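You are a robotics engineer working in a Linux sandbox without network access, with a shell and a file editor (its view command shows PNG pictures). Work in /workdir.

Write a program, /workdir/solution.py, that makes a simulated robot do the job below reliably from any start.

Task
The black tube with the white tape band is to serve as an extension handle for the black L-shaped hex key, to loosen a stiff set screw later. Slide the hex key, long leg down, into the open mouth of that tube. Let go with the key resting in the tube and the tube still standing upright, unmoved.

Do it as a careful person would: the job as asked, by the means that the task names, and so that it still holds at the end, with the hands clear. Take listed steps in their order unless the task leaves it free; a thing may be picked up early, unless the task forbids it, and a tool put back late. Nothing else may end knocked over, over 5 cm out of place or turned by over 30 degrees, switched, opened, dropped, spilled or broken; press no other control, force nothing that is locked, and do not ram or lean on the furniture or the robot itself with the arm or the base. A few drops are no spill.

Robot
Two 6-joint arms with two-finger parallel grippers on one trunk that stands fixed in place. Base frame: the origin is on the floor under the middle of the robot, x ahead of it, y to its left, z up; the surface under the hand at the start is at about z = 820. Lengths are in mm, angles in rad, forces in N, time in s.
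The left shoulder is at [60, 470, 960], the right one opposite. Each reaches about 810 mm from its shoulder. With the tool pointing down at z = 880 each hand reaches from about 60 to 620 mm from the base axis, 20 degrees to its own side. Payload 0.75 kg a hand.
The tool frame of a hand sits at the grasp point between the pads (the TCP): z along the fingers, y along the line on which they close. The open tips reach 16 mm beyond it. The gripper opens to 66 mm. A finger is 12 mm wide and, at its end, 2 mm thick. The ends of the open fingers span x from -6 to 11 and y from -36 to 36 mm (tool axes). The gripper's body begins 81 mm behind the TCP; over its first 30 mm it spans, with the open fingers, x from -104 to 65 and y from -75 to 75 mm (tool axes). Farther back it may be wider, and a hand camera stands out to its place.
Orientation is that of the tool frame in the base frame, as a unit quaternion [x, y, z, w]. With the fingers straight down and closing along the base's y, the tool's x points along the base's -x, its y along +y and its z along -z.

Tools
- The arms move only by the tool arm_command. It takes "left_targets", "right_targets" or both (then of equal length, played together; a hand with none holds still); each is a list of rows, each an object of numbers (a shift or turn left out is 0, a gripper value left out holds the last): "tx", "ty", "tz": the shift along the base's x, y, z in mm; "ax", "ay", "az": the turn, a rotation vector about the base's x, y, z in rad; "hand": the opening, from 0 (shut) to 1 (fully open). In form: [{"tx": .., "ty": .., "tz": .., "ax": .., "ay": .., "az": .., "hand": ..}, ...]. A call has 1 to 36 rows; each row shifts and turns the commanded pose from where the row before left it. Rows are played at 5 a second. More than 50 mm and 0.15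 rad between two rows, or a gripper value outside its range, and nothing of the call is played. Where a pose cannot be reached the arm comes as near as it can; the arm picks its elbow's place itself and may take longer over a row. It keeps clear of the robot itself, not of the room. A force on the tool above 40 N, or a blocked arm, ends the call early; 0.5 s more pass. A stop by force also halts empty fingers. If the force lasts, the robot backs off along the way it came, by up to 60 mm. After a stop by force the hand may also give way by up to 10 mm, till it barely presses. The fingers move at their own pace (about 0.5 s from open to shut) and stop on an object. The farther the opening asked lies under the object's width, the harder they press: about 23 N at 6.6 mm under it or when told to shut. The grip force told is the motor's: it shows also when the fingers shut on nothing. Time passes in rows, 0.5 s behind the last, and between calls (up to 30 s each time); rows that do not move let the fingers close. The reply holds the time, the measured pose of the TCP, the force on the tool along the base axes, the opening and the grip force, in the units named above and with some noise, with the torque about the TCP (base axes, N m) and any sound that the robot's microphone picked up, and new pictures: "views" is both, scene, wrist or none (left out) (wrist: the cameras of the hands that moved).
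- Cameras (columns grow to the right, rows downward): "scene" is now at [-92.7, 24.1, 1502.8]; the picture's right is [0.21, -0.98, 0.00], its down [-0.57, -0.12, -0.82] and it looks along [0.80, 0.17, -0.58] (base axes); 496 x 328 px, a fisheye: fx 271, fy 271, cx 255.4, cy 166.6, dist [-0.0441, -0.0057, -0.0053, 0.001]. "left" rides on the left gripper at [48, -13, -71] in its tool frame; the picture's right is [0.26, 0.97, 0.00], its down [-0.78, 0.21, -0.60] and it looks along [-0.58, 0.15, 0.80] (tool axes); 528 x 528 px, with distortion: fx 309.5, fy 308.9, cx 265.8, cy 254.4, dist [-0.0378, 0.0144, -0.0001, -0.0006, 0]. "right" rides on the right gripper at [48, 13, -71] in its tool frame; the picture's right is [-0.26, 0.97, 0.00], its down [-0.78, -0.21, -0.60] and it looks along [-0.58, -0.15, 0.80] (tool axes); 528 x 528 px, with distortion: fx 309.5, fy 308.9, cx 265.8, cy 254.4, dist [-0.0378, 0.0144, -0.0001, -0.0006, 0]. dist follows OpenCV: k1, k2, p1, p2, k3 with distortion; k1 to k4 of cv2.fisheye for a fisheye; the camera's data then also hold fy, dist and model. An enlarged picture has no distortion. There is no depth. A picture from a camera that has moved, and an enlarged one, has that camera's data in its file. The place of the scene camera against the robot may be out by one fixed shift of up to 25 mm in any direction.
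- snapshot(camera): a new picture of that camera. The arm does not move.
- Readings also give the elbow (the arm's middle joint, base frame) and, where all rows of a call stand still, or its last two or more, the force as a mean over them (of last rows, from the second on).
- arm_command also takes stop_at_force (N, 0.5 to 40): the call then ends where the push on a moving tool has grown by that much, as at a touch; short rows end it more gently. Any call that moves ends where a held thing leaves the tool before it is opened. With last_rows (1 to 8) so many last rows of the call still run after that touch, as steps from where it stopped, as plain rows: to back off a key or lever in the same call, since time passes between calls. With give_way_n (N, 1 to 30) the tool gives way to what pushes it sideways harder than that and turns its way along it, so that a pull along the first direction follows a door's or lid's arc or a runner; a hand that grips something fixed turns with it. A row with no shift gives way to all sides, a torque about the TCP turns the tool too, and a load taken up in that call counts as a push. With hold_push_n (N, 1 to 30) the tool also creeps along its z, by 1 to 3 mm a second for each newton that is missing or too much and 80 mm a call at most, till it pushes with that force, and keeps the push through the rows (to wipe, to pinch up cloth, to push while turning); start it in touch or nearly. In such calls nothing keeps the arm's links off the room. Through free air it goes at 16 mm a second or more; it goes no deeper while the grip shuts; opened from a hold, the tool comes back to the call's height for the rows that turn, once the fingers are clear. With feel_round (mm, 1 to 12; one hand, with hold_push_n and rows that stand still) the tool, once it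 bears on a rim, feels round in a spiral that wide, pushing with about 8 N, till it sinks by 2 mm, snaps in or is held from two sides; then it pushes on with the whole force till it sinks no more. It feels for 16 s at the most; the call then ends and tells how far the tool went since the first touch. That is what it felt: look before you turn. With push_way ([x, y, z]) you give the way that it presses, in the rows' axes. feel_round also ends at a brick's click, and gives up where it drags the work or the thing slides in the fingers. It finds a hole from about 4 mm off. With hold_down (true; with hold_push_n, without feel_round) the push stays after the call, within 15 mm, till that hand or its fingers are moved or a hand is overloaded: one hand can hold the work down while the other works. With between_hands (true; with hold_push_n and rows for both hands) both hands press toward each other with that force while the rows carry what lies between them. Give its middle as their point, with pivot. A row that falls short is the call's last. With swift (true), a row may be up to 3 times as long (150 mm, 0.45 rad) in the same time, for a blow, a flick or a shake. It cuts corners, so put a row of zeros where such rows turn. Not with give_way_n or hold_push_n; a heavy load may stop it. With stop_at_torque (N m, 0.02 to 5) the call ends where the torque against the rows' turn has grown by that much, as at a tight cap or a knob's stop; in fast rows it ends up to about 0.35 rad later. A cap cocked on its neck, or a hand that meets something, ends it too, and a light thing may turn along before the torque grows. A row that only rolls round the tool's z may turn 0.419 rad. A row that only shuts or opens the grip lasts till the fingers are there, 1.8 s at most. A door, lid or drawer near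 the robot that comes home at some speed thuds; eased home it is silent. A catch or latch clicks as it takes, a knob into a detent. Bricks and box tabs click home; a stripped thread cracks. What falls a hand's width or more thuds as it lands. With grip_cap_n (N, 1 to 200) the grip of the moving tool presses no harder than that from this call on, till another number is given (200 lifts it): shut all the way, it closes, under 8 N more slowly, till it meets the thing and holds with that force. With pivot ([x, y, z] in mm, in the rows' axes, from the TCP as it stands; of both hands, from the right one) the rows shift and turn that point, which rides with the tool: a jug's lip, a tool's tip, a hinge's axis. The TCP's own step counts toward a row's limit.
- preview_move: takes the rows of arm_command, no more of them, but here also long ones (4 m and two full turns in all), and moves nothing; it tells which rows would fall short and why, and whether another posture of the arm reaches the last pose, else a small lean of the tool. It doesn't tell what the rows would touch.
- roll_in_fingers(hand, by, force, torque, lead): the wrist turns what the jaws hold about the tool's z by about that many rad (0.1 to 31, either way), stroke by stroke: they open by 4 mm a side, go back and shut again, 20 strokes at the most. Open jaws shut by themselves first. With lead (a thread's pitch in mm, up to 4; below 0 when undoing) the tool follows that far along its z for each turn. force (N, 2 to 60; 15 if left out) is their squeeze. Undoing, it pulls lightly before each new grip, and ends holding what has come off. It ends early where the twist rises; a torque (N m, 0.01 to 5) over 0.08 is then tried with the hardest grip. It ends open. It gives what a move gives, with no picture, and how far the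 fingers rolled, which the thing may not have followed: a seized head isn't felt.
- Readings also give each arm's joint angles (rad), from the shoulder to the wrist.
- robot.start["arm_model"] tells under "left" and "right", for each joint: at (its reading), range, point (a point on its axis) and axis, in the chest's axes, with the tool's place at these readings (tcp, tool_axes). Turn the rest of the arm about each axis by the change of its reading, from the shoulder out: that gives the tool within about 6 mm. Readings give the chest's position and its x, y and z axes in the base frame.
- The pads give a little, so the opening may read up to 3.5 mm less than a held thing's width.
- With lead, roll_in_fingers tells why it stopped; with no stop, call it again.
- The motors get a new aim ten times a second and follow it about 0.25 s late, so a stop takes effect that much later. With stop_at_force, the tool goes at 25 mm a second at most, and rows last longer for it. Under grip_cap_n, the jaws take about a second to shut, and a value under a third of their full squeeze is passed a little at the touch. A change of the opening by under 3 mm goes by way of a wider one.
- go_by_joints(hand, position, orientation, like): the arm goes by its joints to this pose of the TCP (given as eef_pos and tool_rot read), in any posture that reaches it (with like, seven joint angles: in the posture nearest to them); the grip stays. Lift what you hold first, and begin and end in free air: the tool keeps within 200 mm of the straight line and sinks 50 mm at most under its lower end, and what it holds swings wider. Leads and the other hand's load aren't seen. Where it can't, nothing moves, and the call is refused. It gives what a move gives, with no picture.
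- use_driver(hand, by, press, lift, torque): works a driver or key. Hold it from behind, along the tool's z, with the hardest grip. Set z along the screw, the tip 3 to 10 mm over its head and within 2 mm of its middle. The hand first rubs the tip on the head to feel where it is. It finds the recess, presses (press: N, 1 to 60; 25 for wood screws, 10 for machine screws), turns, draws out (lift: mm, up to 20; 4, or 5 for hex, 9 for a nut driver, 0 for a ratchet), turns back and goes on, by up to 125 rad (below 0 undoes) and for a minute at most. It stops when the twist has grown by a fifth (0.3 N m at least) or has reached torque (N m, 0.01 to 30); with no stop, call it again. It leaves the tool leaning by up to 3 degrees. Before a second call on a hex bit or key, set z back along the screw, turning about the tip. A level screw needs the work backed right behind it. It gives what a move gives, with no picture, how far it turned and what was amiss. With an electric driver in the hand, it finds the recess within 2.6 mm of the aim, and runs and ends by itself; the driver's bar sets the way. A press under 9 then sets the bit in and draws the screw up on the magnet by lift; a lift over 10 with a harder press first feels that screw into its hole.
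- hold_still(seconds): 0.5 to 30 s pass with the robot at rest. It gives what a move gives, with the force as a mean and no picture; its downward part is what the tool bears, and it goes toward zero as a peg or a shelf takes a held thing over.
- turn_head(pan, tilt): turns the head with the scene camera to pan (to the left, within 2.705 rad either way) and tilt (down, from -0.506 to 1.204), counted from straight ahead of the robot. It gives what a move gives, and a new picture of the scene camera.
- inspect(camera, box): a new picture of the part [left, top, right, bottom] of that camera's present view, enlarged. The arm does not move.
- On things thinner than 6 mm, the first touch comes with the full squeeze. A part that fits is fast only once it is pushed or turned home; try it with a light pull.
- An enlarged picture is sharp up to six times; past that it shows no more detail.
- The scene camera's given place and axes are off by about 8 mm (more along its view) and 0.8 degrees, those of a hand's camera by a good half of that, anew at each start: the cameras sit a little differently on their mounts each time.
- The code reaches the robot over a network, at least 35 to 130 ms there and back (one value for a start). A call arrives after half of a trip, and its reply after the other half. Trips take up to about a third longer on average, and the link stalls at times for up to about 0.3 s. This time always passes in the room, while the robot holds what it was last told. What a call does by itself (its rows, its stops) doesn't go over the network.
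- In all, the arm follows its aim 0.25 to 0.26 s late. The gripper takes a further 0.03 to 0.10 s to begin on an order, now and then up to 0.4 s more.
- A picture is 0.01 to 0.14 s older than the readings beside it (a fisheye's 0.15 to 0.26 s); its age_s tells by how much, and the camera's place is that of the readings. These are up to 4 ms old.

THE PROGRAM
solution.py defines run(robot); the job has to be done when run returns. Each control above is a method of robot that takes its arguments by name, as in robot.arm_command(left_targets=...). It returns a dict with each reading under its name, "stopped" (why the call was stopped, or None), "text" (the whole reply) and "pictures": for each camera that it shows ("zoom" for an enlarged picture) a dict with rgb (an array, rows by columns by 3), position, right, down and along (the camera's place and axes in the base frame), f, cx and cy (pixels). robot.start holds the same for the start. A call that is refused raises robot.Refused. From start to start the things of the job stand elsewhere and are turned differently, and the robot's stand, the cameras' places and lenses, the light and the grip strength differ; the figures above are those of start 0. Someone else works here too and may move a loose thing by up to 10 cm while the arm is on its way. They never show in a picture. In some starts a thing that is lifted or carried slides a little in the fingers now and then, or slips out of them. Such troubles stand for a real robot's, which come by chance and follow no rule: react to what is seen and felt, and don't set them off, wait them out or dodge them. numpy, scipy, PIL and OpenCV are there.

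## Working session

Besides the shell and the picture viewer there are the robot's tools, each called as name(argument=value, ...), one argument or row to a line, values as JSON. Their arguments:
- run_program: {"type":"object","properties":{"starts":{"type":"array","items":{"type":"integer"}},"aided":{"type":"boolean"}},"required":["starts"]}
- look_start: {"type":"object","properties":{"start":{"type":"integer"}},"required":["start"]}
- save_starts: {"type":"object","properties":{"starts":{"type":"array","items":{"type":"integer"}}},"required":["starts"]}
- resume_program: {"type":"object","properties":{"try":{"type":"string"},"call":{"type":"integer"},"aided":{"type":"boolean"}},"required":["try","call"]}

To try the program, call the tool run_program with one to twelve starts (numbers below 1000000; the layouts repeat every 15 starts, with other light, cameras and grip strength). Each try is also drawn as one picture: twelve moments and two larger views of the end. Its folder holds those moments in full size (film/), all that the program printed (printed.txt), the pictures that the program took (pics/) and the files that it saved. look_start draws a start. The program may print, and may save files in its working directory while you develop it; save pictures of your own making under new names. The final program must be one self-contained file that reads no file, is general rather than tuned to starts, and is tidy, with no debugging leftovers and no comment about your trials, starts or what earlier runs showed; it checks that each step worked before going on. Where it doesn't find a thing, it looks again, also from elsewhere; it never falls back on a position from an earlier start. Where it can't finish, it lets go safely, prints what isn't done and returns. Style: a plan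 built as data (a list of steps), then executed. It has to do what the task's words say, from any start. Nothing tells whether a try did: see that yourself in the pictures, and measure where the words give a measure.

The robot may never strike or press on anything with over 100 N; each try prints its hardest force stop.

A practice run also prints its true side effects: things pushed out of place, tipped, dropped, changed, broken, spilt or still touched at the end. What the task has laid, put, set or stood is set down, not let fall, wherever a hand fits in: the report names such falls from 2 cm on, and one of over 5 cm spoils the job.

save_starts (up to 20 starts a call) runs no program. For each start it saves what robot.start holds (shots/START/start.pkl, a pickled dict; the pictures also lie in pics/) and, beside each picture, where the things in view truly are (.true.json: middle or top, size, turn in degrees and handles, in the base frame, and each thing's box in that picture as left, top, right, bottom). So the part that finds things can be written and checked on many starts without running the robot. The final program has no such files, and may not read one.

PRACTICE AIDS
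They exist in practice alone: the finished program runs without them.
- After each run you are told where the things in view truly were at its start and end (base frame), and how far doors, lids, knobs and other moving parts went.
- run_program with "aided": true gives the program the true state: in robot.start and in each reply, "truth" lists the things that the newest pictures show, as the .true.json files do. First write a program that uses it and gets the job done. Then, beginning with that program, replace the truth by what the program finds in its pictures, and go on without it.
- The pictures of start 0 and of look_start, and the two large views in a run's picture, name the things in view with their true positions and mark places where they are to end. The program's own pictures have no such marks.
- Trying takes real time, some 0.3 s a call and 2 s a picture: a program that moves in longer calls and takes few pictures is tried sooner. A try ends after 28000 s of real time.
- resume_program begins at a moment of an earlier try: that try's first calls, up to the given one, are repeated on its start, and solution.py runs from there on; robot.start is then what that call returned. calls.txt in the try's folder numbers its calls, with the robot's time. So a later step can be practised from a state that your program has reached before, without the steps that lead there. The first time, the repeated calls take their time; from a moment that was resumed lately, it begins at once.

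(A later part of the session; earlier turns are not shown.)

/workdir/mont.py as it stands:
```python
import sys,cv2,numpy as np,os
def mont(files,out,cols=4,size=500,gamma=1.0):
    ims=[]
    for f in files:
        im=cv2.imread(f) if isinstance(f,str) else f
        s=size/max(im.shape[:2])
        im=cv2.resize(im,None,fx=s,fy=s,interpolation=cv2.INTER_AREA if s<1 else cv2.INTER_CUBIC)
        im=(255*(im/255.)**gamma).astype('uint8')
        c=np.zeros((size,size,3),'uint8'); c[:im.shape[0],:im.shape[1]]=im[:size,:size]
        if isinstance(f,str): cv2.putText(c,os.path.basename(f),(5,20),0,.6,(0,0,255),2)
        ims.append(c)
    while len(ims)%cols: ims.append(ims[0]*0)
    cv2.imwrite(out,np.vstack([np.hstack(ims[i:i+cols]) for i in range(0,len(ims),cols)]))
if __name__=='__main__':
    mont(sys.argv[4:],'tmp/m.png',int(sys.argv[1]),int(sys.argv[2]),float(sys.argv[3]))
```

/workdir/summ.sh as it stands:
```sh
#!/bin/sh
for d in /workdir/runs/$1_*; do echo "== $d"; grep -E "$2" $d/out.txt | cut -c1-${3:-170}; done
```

```bash
cd /workdir && ./summ.sh 026 "DROP|LANDED|Setback|Done|Not|fit12|touch|shift \[" 130 | grep -v "test drop" | uniq
```

```text
== /workdir/runs/026_start103
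23 touch [ 2.9 -1.1 -0.6]
55 touch [ 0.2  0.5 -0.1]
DROP at [477.4 176.6 853.2] low 31 tool down 3 leg down -2
LANDED [ -8.4  -1.6 -31.2] dist 9
79 touch [-0.2 -0.6  0.4]
DROP at [385.3 248.  852.7] low 27 tool down 8 leg down -6
LANDED [ 15.7   4.  -30.7] dist 16
103 touch [-1.1 -0.9  0.1]
DROP at [349.6 232.3 861.8] low 14 tool down 51 leg down 47
LANDED [ 60.4  83.7 -39.8] dist 103
127 touch [-0.4 -0.6  0. ]
154    fit12 33/41 0.80 8
156 tube shift [-0.1 -0.1  0. ]
156    fit12 25/25 1.00 16
Done: the key hangs in the upright tube.
== /workdir/runs/026_start104
20 touch [-0.4 -0.   0.1]
DROP at [341.5 279.2 844.4] low 22 tool down 3 leg down -3
LANDED [ -5.5 -16.2 -22.4] dist 17
Setback at 'close in on the key': the key has been moved.
69 touch [0.  1.  0.7]
DROP at [364.2 273.2 866.2] low 17 tool down 48 leg down 46
LANDED [ 23.8  35.8 -44.2] dist 43
93 touch [ 0.2 -0.7  0.2]
DROP at [362.2 303.2 863.7] low 20 tool down 39 leg down 37
LANDED [ -3.2 -11.2 -41.7] dist 12
118 touch [0.6 0.  0.2]
145    fit12 18/29 0.62 14
146    fit12 7/7 1.00 16
Setback at 'see that the key stays': the key is not seen in the tube.
150    fit12 7/7 1.00 16
159    fit12 7/7 1.00 16
161    fit12 29/38 0.76 16
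163 tube shift [-0.1 -0.   0.2]
163    fit12 7/7 1.00 16
Done: the key hangs in the upright tube.
== /workdir/runs/026_start111
22 touch [ 1.3  0.1 -0.2]
DROP at [401.7  90.9 835.5] low 13 tool down 4 leg down -2
Setback at 'turn the key upright': stopped in row 12 (left hand): the held thing left the tool; the commanded pose is now the meas
LANDED [-84.7 -67.9 -13.5] dist 108
Setback at 'close in on the key': the key has been moved.
Setback at 'hover over the key': the key is not where it was seen.
64 touch [-0.1 -1.1  0.3]
DROP at [399.5 144.2 838.2] low 17 tool down 5 leg down -0
Setback at 'turn the key upright': stopped in row 19 (left hand): the held thing left the tool; the commanded pose is now the meas
LANDED [ 22.5 -36.2 -16.2] dist 43
90 touch [0.  0.5 0.6]
DROP at [396.1 114.  831.8] low 11 tool down 1 leg down 1
LANDED [15.9 -1.  -9.8] dist 16
115 touch [0.  0.6 0.7]
141    fit12 33/34 0.97 8
143 tube shift [-0.2 -0.1  0. ]
143    fit12 28/28 1.00 16
Done: the key hangs in the upright tube.
== /workdir/runs/026_start113
21 touch [-0.2  1.1  0.5]
DROP at [424.2 153.9 848.5] low 27 tool down 2 leg down 1
LANDED [ 24.8  13.1 -26.5] dist 28
45 touch [-1.1  0.1  0.1]
DROP at [389.1 142.9 835.3] low 13 tool down 5 leg down 5
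LANDED [  5.9   7.1 -13.3] dist 9
69 touch [-0.2  0.3  0.4]
DROP at [376.9 144.  849.6] low 11 tool down 30 leg down 28
LANDED [ 55.1   4.  -27.6] dist 55
97 touch [-0.4 -0.5 -0.2]
132    fit12 30/32 0.94 11
134 tube shift [0.1 0.1 0. ]
134    fit12 25/25 1.00 16
Done: the key hangs in the upright tube.
```

```bash
cd /workdir && python mont.py 4 400 1 runs/026_start104/sees/145_left.jpg runs/026_start103/sees/154_left.jpg runs/026_start104/sees/146_head.jpg runs/026_start104/sees/161_*.jpg; grep -A1 "STEP turn" runs/02[46]_*/out.txt | grep watch | cut -c1-200; grep -h "#" runs/02[456]_*/out.txt | grep -v "held thing" | cut -c1-150 | head
```

```text
runs/024_start10/out.txt-55 t77 watch T hyp 1/2 0.98 (94 113) w4.3 grip [ 2.8  0.  13.6] roll 4.5 piv -2.5 e-t [ 1.  -0.2 -1. ] tilt 87 93
runs/024_start12/out.txt-45 t60 watch - hyp 1/2 0.90 (99 135) w4.6 grip [ 4.5 -0.  14.9] roll 6.9 piv -2.5 e-t [ 0.5 -0.5 -0.6] tilt 84 96
runs/024_start20/out.txt-58 t74 watch - hyp 1/2 0.92 (24 128) w4.1 grip [ 3.4  0.2 14.6] roll 28.3 piv 1.0 e-t [ 0.9  1.1 -2.3] tilt 63 118
runs/024_start5/out.txt-72 t92 watch - hyp 0/2 0.95 (133 131) w4.3 grip [ 4.4  0.  14.1] roll 1.3 piv -0.2 e-t [ 0.3 -1.3  0.3] tilt 88 92
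runs/024_start7/out.txt-99 t127 watch - hyp 1/2 0.95 (135 135) w4.0 grip [ 3.9  0.2 15. ] roll -0.3 piv 0.6 e-t [ 1.9  1.7 -2.1] tilt 89 89
runs/026_start103/out.txt-136 t190 watch - hyp 0/2 0.96 (127 122) w4.2 grip [ 3.3  0.  14. ] roll -1.1 piv 0.0 e-t [ 3.2 -1.  -2.2] tilt 90 90
runs/026_start104/out.txt-127 t169 watch T hyp 0/2 0.90 (108 104) w4.2 grip [ 2.3  0.1 13.9] roll -0.6 piv -0.5 e-t [-0.6 -0.3 -1. ] tilt 90 90
runs/026_start111/out.txt-123 t171 watch - hyp 0/2 0.90 (120 115) w4.6 grip [ 4.9  0.  13.8] roll 0.1 piv 0.6 e-t [ 0.  -0.8  0.1] tilt 89 90
runs/026_start113/out.txt-105 t134 watch - hyp 0/2 0.92 (129 125) w4.3 grip [ 2.9  0.  14. ] roll -0.2 piv -0.5 e-t [ 0.3 -1.1 -1.2] tilt 90 90
  #71 arm_command heard: thud
  #121 arm_command heard: thud
```

View /workdir/tmp/m.png

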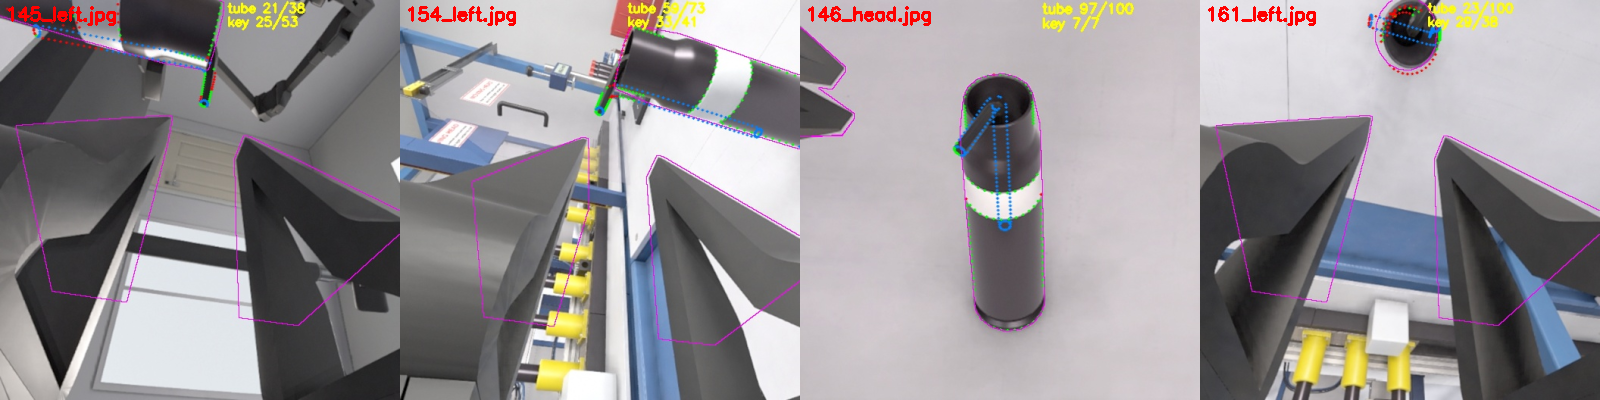

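```bash
cd /workdir && ls && wc -l src/*.py && cat final.sh build.sh summ.sh
```

```text
arm.py
build.sh
dev_off.py
ed.py
final.sh
kin.py
lg.py
lib0.py
mont.py
o1.py
o10.py
o11.py
o12.py
o13.py
o14.py
o15.py
o16.py
o17.py
o18.py
o19.py
o2.py
o20.py
o3.py
o4.py
o5.py
o6.py
o7.py
o8.py
o9.py
old
pics
runs
shots
solution.py
src
start0
summ.sh
tmp
viewlog.py
vis.py
vis2.py
  160 src/1_geometry.py
  312 src/2_vision.py
  224 src/3_arm.py
  235 src/4_plan.py
  418 src/5_steps.py
  112 src/dev.py
   43 src/t_flat.py
   21 src/t_head.py
   17 src/t_hyst.py
   25 src/t_move.py
   24 src/t_slip.py
 1591 total
#!/bin/sh
cd /workdir && cat src/[1-5]_*.py | grep -v "^ *dbg(" > solution.py && python -m pyflakes solution.py 2>/dev/null; python -c "import ast;ast.parse(open('/workdir/solution.py').read())"; wc -l solution.py
#!/bin/sh
cd /workdir && cat src/[1-5]_*.py src/dev.py > solution.py
#!/bin/sh
for d in /workdir/runs/$1_*; do echo "== $d"; grep -E "$2" $d/out.txt | cut -c1-${3:-170}; done
```

```bash
cd /workdir && cat src/5_steps.py
```

```text
# ---------------------------------------------------------------- the job

class Job:
    """The steps of the job, and what is known between them."""

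    ANYWHERE = [40, 40, 1.5, 0.003, 0.003, 0.15]
    AT_REST = [4, 4, 1.5, 0.08, 0.08, 0.2]
    CREEP = [0.15, 0.05, 0.1, 0.004, 0.004, 0.002]
    SLIDE = [2.0, 0.3, 0.8, 0.09, 0.09, 0.015]
    GUESSES = {"tube": tube_guesses, "key": key_guesses}
    LEAST_HITS = {"tube": 30, "key": 52}

    def __init__(self, robot):
        self.robot = robot
        self.arms = [Arm(robot, "left"), Arm(robot, "right")]
        self.head = View("head", robot.turn_head(pan=0.1, tilt=0.85)["pictures"]["scene"])
        self.belief = Belief(self.arms, self.head.camera[:3, 3])
        self.grasp = self.arm = self.heading = None
        self.attempt, self.was_over_mouth = 0, False

    @property
    def tube(self):
        return self.belief.values.get("tube")

    @property
    def key(self):
        return self.belief.values.get("key")

    @property
    def hold(self):
        return self.belief.values.get("hold")

    @property
    def planner(self):
        key_on_rim = self.was_over_mouth and self.hold is None and (self.key is None or rests_in(self.tube, self.key))
        return Planner(self.arms, self.tube, self.head.camera[:3, 3], key_on_rim)

    def believe(self, belief):
        self.belief = belief
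        for arm in self.arms:
            arm.offset = belief.values[arm.hand]

    # Looking

    def hand_view(self, arm):
        drift = 0.0015 + 0.008 * min(norm(arm.q - arm.last_seen), 1.2)
        self.belief, arm.last_seen = self.belief.loosened(arm.hand, drift), arm.q
        return arm.view(self.robot.snapshot(camera=arm.hand)["pictures"][arm.hand])

    def head_view(self, points, border=0):
        """An enlarged picture from the head that takes in these points."""
        pixels = self.head.within(inv(self.belief.where("head"))).project(points)
        size = np.array(self.head.grey.shape[::-1])
        box = np.r_[(pixels.min(0) - border).clip(0, size - 20), (pixels.max(0) + border).clip(20, size)]
        return View("head", self.robot.inspect(camera="scene", box=box.astype(int).tolist())["pictures"]["zoom"])

    def square_view(self, centre, half):
        """A view from the head of a square on the bench and of what stands on it."""
        return self.head_view(np.r_[centre[:2], BENCH] + grid([-half, half], [-half, half], [0, 0.6 * TUBE_HEIGHT]))

    def tube_view(self):
        return self.head_view(place(self.tube, TUBE_BODY), 12)

    def adopt(self, trials, least_hits, least_share=0.6):
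        """Believes the best of several fits if it is convincing."""
        dbg('adopt', trials, least_hits)
        good = [(belief, fit) for belief, fit in trials if convincing(fit, least_hits, least_share)]
        if good:
            self.believe(max(good, key=lambda trial: trial[1].score)[0])
        return bool(good)

    def track(self, view, thing, drift=0.3):
        """Measures a thing on the bench anew; False if it is not seen where it was."""
        belief = self.belief.loosened(thing, [drift, drift, 0, 0, 0, drift / 100])
        return self.adopt([belief.seeing(view, thing)], 16)

    def spot(self, view, thing, centre, half):
        """Searches a square on the bench for a thing."""
        guesses = self.GUESSES[thing](self.belief.uncluttered(view, thing), centre, half)
        return self.adopt([self.belief.placing(thing, guess, self.ANYWHERE).seeing(view, thing)
                           for guess in guesses], self.LEAST_HITS[thing], 0.75)

    def spot_key_in_tube(self, view):
        """Searches around the rim for the key's short leg."""
        self.track(view, "tube")
        trials = [self.belief.placing("key", hanging(self.tube, self.heading + turn), self.AT_REST).seeing(view, "key")
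                  for turn in AROUND]
        return self.adopt([trial for trial in trials if rests_in(trial[0].where("tube"), trial[0].where("key"))], 12, 0.7)

    def watch_tube(self, view):
        """Checks the tube's place in a view from the head; True if it had to be found elsewhere."""
        if self.track(view, "tube") or self.track(view, "tube", 5.0):
            return False
        if self.belief.seeing(view, "tube")[1].seen < 30:
            return False
        centre = self.tube[:3, 3]
        if not self.spot(self.square_view(centre, 150), "tube", centre, 150):
            raise Setback("the tube is not where it stood")
        return True

    def watch_hold(self, views):
        """Measures how the key sits in the fingers; returns how far its tip has moved there."""
        def trial(belief, penalty):
            fits = []
            for view in views:
                updated, fit = belief.seeing(view, "hold")
                belief = updated if convincing(fit, 8, 0.4) else belief
                fits.append(fit)
            seen, hits, score = np.sum([(fit.seen, fit.hits, fit.score) for fit in fits], 0)
            return score - penalty, hits / seen if seen >= 25 else 1.0, belief

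        before = self.hold
        trials = [trial(self.belief.loosened("hold", self.CREEP), 0), trial(self.belief.loosened("hold", self.SLIDE), 5)]
        if max(share for _, share, _ in trials) < 0.75 and not self.key_at_tube():
            for roll, swing in grid([-0.5, -0.25, 0, 0.25, 0.5], [-0.3, 0, 0.3]):
                turned = nudged(before, np.array([0, 0, 0, roll, swing, 0]), PINCH)
                trials.append(trial(self.belief.placing("hold", turned, self.SLIDE), 12))
        _, share, belief = max(trials, key=lambda result: result[0])
        dbg('trials', trials)
        if share < 0.45:
            raise Setback("the key is not seen in the fingers")
        self.believe(belief)
        return norm(place(self.hold - before, LONG_LEG * X[None]))

    def expect_key(self):
        if not self.arm.holds_key:
            raise Setback("the key is not in the fingers")

    def key_at_tube(self):
        return self.planner.tube_gap(place(self.belief.where("hold"), KEY_SPINE)).min() < 5

    def watch(self):
        """Measures tube and held key with two cameras; tells if either jumped and if the hand saw the tube."""
        self.expect_key()
        hand = self.hand_view(self.arm)
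        key = place(self.belief.where("hold"), np.vstack(KEY_LEGS))
        head = self.head_view(np.vstack([place(self.tube, TUBE_BODY), key]), 10)
        tube_moved = self.watch_tube(head)
        tube_seen = self.track(hand, "tube", 0.0)
        slid = self.watch_hold([head, hand])
        dbg('watch', self, tube_seen, slid)
        return tube_moved or slid > 20, tube_seen

    def viewpoints(self):
        """Yields, for one viewpoint after another, a camera's views of squares on the bench."""
        for half, centres in [(230, grid([430], [190, -130])), (150, grid([330, 530], [350, 130, -90, -310]))]:
            yield [(self.square_view(centre, half), centre, half) for centre in centres]
        for arm, (x, y) in product(self.arms, [(340, 70), (450, 200), (330, 330)]):
            tool = pose([x, -arm.chain.side * y, 1050], np.pi * Y)
            self.park(but=arm)
            arm.go(self.planner.route(arm, [tool]))
            yield [(self.hand_view(arm), tool[:2, 3] + [70, 0], 220)]

    def search(self):
        """Finds tube and key afresh; True if the key is in the tube."""
        self.believe(self.belief.forgetting("tube", "key"))
        for squares in self.viewpoints():
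            for thing, (view, centre, half) in product(("tube", "key"), squares):
                if thing not in self.belief.values:
                    self.spot(view, thing, centre, half)
            if self.tube is None:
                continue
            if self.key is not None:
                return False
            if view.eye == "head":
                view = self.tube_view()
            if self.was_over_mouth and self.spot_key_in_tube(view):
                return True
        raise Setback("the tube was not found" if self.tube is None else "the key was not found")

    # Moving

    def park(self, but=None):
        for arm in self.arms:
            if arm is but:
                continue
            if norm(difference(arm.tool, parking(arm))[0]) > 40:
                arm.go(self.planner.route(arm, [parking(arm)]))
            if not arm.anchored:
                arm.anchor()

    def lifted(self):
        """The tool's pose, straight above the present one, in which the held key is higher than the mouth."""
        tip = place(self.belief.where("hold"), LONG_LEG * X[None])[0]
        return raised(self.arm.tool, max(self.tube[2, 3] + TUBE_HEIGHT + 20 - tip[2], 0))

    def draw_out(self):
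        if self.key_at_tube():
            self.arm.glide(self.lifted())

    def back_off(self):
        """Draws the empty hand back and opens it."""
        self.believe(self.belief.forgetting("hold"))
        tools = backed(self.arm.tool, np.array([60, 40, 20]))
        reached = tools[self.arm.chain.slack(self.arm.chain.solve(tools), 1) > -0.05]
        if len(reached):
            self.arm.glide(reached[0])
        if self.arm.opening < 10:
            self.arm.grip(OPENING_TO_GRASP)

    def lay_down(self):
        """Lays the held key on the bench, if possible where it can be taken by its end."""
        arm, planner = self.arm, self.planner
        self.draw_out()
        finishers = planner.finishers(end_hold(level(self.hold)))
        places = (planner.resting_places(arm, arm.tool, self.hold, finishers)
                  + planner.resting_places(arm, arm.tool, self.hold, []))
        path = planner.first_route(arm, ([raised(key, CARRY_HEIGHT) @ inv(self.hold)] for key in places), self.hold)
        if path is None:
            raise Setback("no place was found to lay the key down")
        key = raised(arm.chain.tool(path[-1]) @ self.hold, -CARRY_HEIGHT)
        arm.go(path)
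        with suppress(Setback):
            self.watch()
        self.expect_key()
        tool = key @ inv(self.hold)
        if planner.grasp_margin(arm, tool) < 10:
            raise Setback("the key has slid in the fingers")
        arm.glide(raised(tool, 8))
        arm.touch_down(tool)
        arm.ease()
        arm.grip(OPENING_TO_GRASP)
        self.believe(self.belief.placing("key", key, self.ANYWHERE))
        self.back_off()

    def steer(self, station, off_axis, off_height, via=()):
        """Brings the key to a station over the mouth, till the cameras confirm it there."""
        for _ in range(5):
            self.arm.glide(*via, tool_at(station, self.tube, self.heading, self.hold))
            via = ()
            if self.watch()[0]:
                raise Setback("the tube or the key has moved")
            ends = np.outer([0, LONG_LEG], X)
            errors = place(self.belief.where("hold") - hanging(self.tube, self.heading, station.height), ends)
            dbg('steer', self, station, errors)
            if norm(errors[:, :2], axis=1).max() < off_axis and abs(errors[0, 2]) < off_height:
                return
        raise Setback("the key does not line up with the tube")

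    # Steps

    def free_hands(self):
        if self.hold is not None and self.arm.holds_key:
            self.lay_down()
        elif self.hold is not None:
            self.back_off()
        self.park()

    def find_things(self):
        in_tube = self.search()
        dbg('found', self)
        return "move the hands clear" if in_tube else None

    def hover(self):
        self.attempt += 1
        for _ in range(5):
            self.grasp = self.planner.grasp(self.key, self.arm, self.attempt)
            arm, expected = self.grasp.arm, self.key
            self.park(but=arm)
            self.arm = arm
            tools = backed(self.key @ inv(self.grasp.hold), np.array([60, 85, 110, 140, 170]))
            arm.go(self.planner.route(arm, tools[arm.chain.slack(arm.chain.solve(tools), 1) > 0.02][-1:]))
            hand = self.hand_view(arm)
            self.watch_tube(self.tube_view())
            self.track(hand, "tube", 0.0)
            self.believe(self.belief.placing("key", self.key, self.ANYWHERE))
            from_head = self.spot(self.square_view(self.key[:3, 3], 170), "key", self.key[:3, 3], 170)
            from_hand = from_head and self.track(hand, "key") or self.spot(hand, "key", self.key[:3, 3], 150)
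            dbg('hover', self, from_head, from_hand)
            if not (from_head or from_hand):
                raise Setback("the key is not where it was seen")
            shift, turn = difference(expected, self.key)
            margin = self.planner.grasp_margin(arm, self.key @ inv(self.grasp.hold))
            if from_hand and norm(shift) < 45 and norm(turn) < 0.3 and margin > (14 if self.grasp.final else 4):
                return
        raise Setback("the hand did not get over the key")

    def close_in(self):
        arm, hold = self.arm, self.grasp.hold
        arm.go(self.planner.route(arm, [backed(self.key @ inv(hold), 60)], margin=15))
        arm.grip(OPENING_TO_GRASP)
        if self.watch_tube(self.tube_view()):
            raise Setback("the tube has been moved")
        for height, within in [(30, 4.0), (8, 1.5), (None, None)]:
            view = self.hand_view(arm)
            if not (self.track(view, "key") or self.track(view, "key", 4.0)):
                raise Setback("the key has been moved")
            if height:
                arm.settle(backed(self.key @ inv(hold), height), within)
        dbg('take', self)

    def take_key(self):
        arm, hold = self.arm, self.grasp.hold
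        self.believe(self.belief.placing("hold", hold, [2, 0.3, 0.8, 0.03, 0.03, 0.015]).changed(holder=arm.hand))
        self.was_over_mouth = False
        height = arm.touch_down(self.key @ inv(hold))
        dbg('touch', self, height)
        if height > 9:
            raise Setback("something stops the hand above the bench")
        arm.ease(press=1.5)
        arm.grip(0)
        if not arm.holds_key:
            arm.grip(OPENING_TO_GRASP)
            raise Setback("the fingers missed the key")
        arm.glide(backed(arm.tool, 10), raised(backed(arm.tool, 10), CARRY_HEIGHT - 10), step=8.0)
        self.believe(self.belief.forgetting("key"))
        self.watch()
        if self.grasp.final and place(self.hold, KEY_SPINE)[-1, 2] > FINGERTIP[2] - 0.8:
            raise Setback("the key sits too near the fingertips")
        self.attempt = 0

    def shift_key(self):
        if self.grasp.final:
            return None
        self.lay_down()
        return "hover over the key"

    def turn_upright(self):
        arm, planner = self.arm, self.planner
        heading = planner.entry(arm, self.hold)
        if heading is None:
            raise Setback("the key cannot be lowered into the tube as it is held")
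        goal = tool_at(SIGHTINGS[0], self.tube, heading, self.hold)
        path = planner.first_route(arm, planner.upendings(arm, self.hold, goal), self.hold)
        arm.go(planner.route(arm, [goal], self.hold) if path is None else path)
        self.watch()

    def hang_key(self):
        arm = self.arm
        self.expect_key()
        self.draw_out()
        for sighting in SIGHTINGS * 2:
            heading = self.planner.entry(arm, self.hold, sighting)
            if heading is not None:
                self.heading = heading
                arm.go(self.planner.route(arm, [tool_at(sighting, self.tube, heading, self.hold)], self.hold))
                jumped, tube_seen = self.watch()
                if tube_seen and not jumped:
                    return
        raise Setback("the key did not get beside the tube")

    def aim(self):
        self.expect_key()
        self.was_over_mouth = True
        self.steer(ABOVE_MOUTH, 3.5, 7.0, via=[self.lifted()])

    def slide_in(self):
        for station in DESCENT:
            self.steer(station, 5.5, 15.0)
        self.steer(ON_RIM, 5.5, 5.0)

    def let_go(self):
        self.arm.grip(OPENING_TO_RELEASE)
        if self.arm.opening < OPENING_TO_GRASP:
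            raise Setback("the fingers did not open")
        self.back_off()

    def see_key_rest(self):
        if not (self.spot_key_in_tube(self.hand_view(self.arm)) or self.spot_key_in_tube(self.tube_view())):
            raise Setback("the key is not seen in the tube")

    def check(self):
        before, view = self.tube, self.tube_view()
        if not self.track(view, "tube", 5.0):
            raise Setback("the tube is not where it stood")
        dbg('moved', before, self.tube)
        if norm(difference(before, self.tube)[0]) > 6:
            print("The tube is not seen just where it stood when the key went in.")
        centre = self.tube[:3, 3]
        if not self.spot_key_in_tube(view) and self.spot(self.square_view(centre, 200), "key", centre, 200):
            raise Setback("the key lies on the bench")
        dbg('end', self)


Step = namedtuple("Step", "name action retry_from tries")

PLAN = [
    Step("free the hands", Job.free_hands, "free the hands", 5),
    Step("find the tube and the key", Job.find_things, "free the hands", 3),
    Step("hover over the key", Job.hover, "free the hands", 5),
    Step("close in on the key", Job.close_in, "hover over the key", 6),
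    Step("take the key", Job.take_key, "free the hands", 12),
    Step("shift the key if it lies awkwardly", Job.shift_key, "free the hands", 12),
    Step("turn the key upright", Job.turn_upright, "free the hands", 25),
    Step("hang the key beside the tube", Job.hang_key, "free the hands", 8),
    Step("aim at the mouth", Job.aim, "hang the key beside the tube", 6),
    Step("slide the key in", Job.slide_in, "aim at the mouth", 6),
    Step("let go", Job.let_go, "free the hands", 3),
    Step("see that the key stays", Job.see_key_rest, "free the hands", 4),
    Step("move the hands clear", Job.free_hands, "move the hands clear", 5),
    Step("check the result", Job.check, "free the hands", 4),
]
MOST_STEPS = 250


def run(robot):
    job, names = Job(robot), [step.name for step in PLAN]
    index, failures = 0, Counter()
    for _ in range(MOST_STEPS):
        step = PLAN[index]
        dbg('step', step.name)
        try:
            next_name, failures[step.name] = step.action(job), 0
        except (Setback, robot.Refused) as trouble:
            print(f"Setback at '{step.name}': {trouble}.")
            next_name = step.retry_from
            failures[step.name] += 1
        index = names.index(next_name) if next_name else index + 1
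        if index == len(PLAN):
            print("Done: the key hangs in the upright tube.")
            return
        if failures[step.name] >= step.tries:
            break
    with suppress(Setback, robot.Refused):
        job.free_hands()
    print(f"Not done: the key is not known to rest in the tube; gave up at '{step.name}'.")
```

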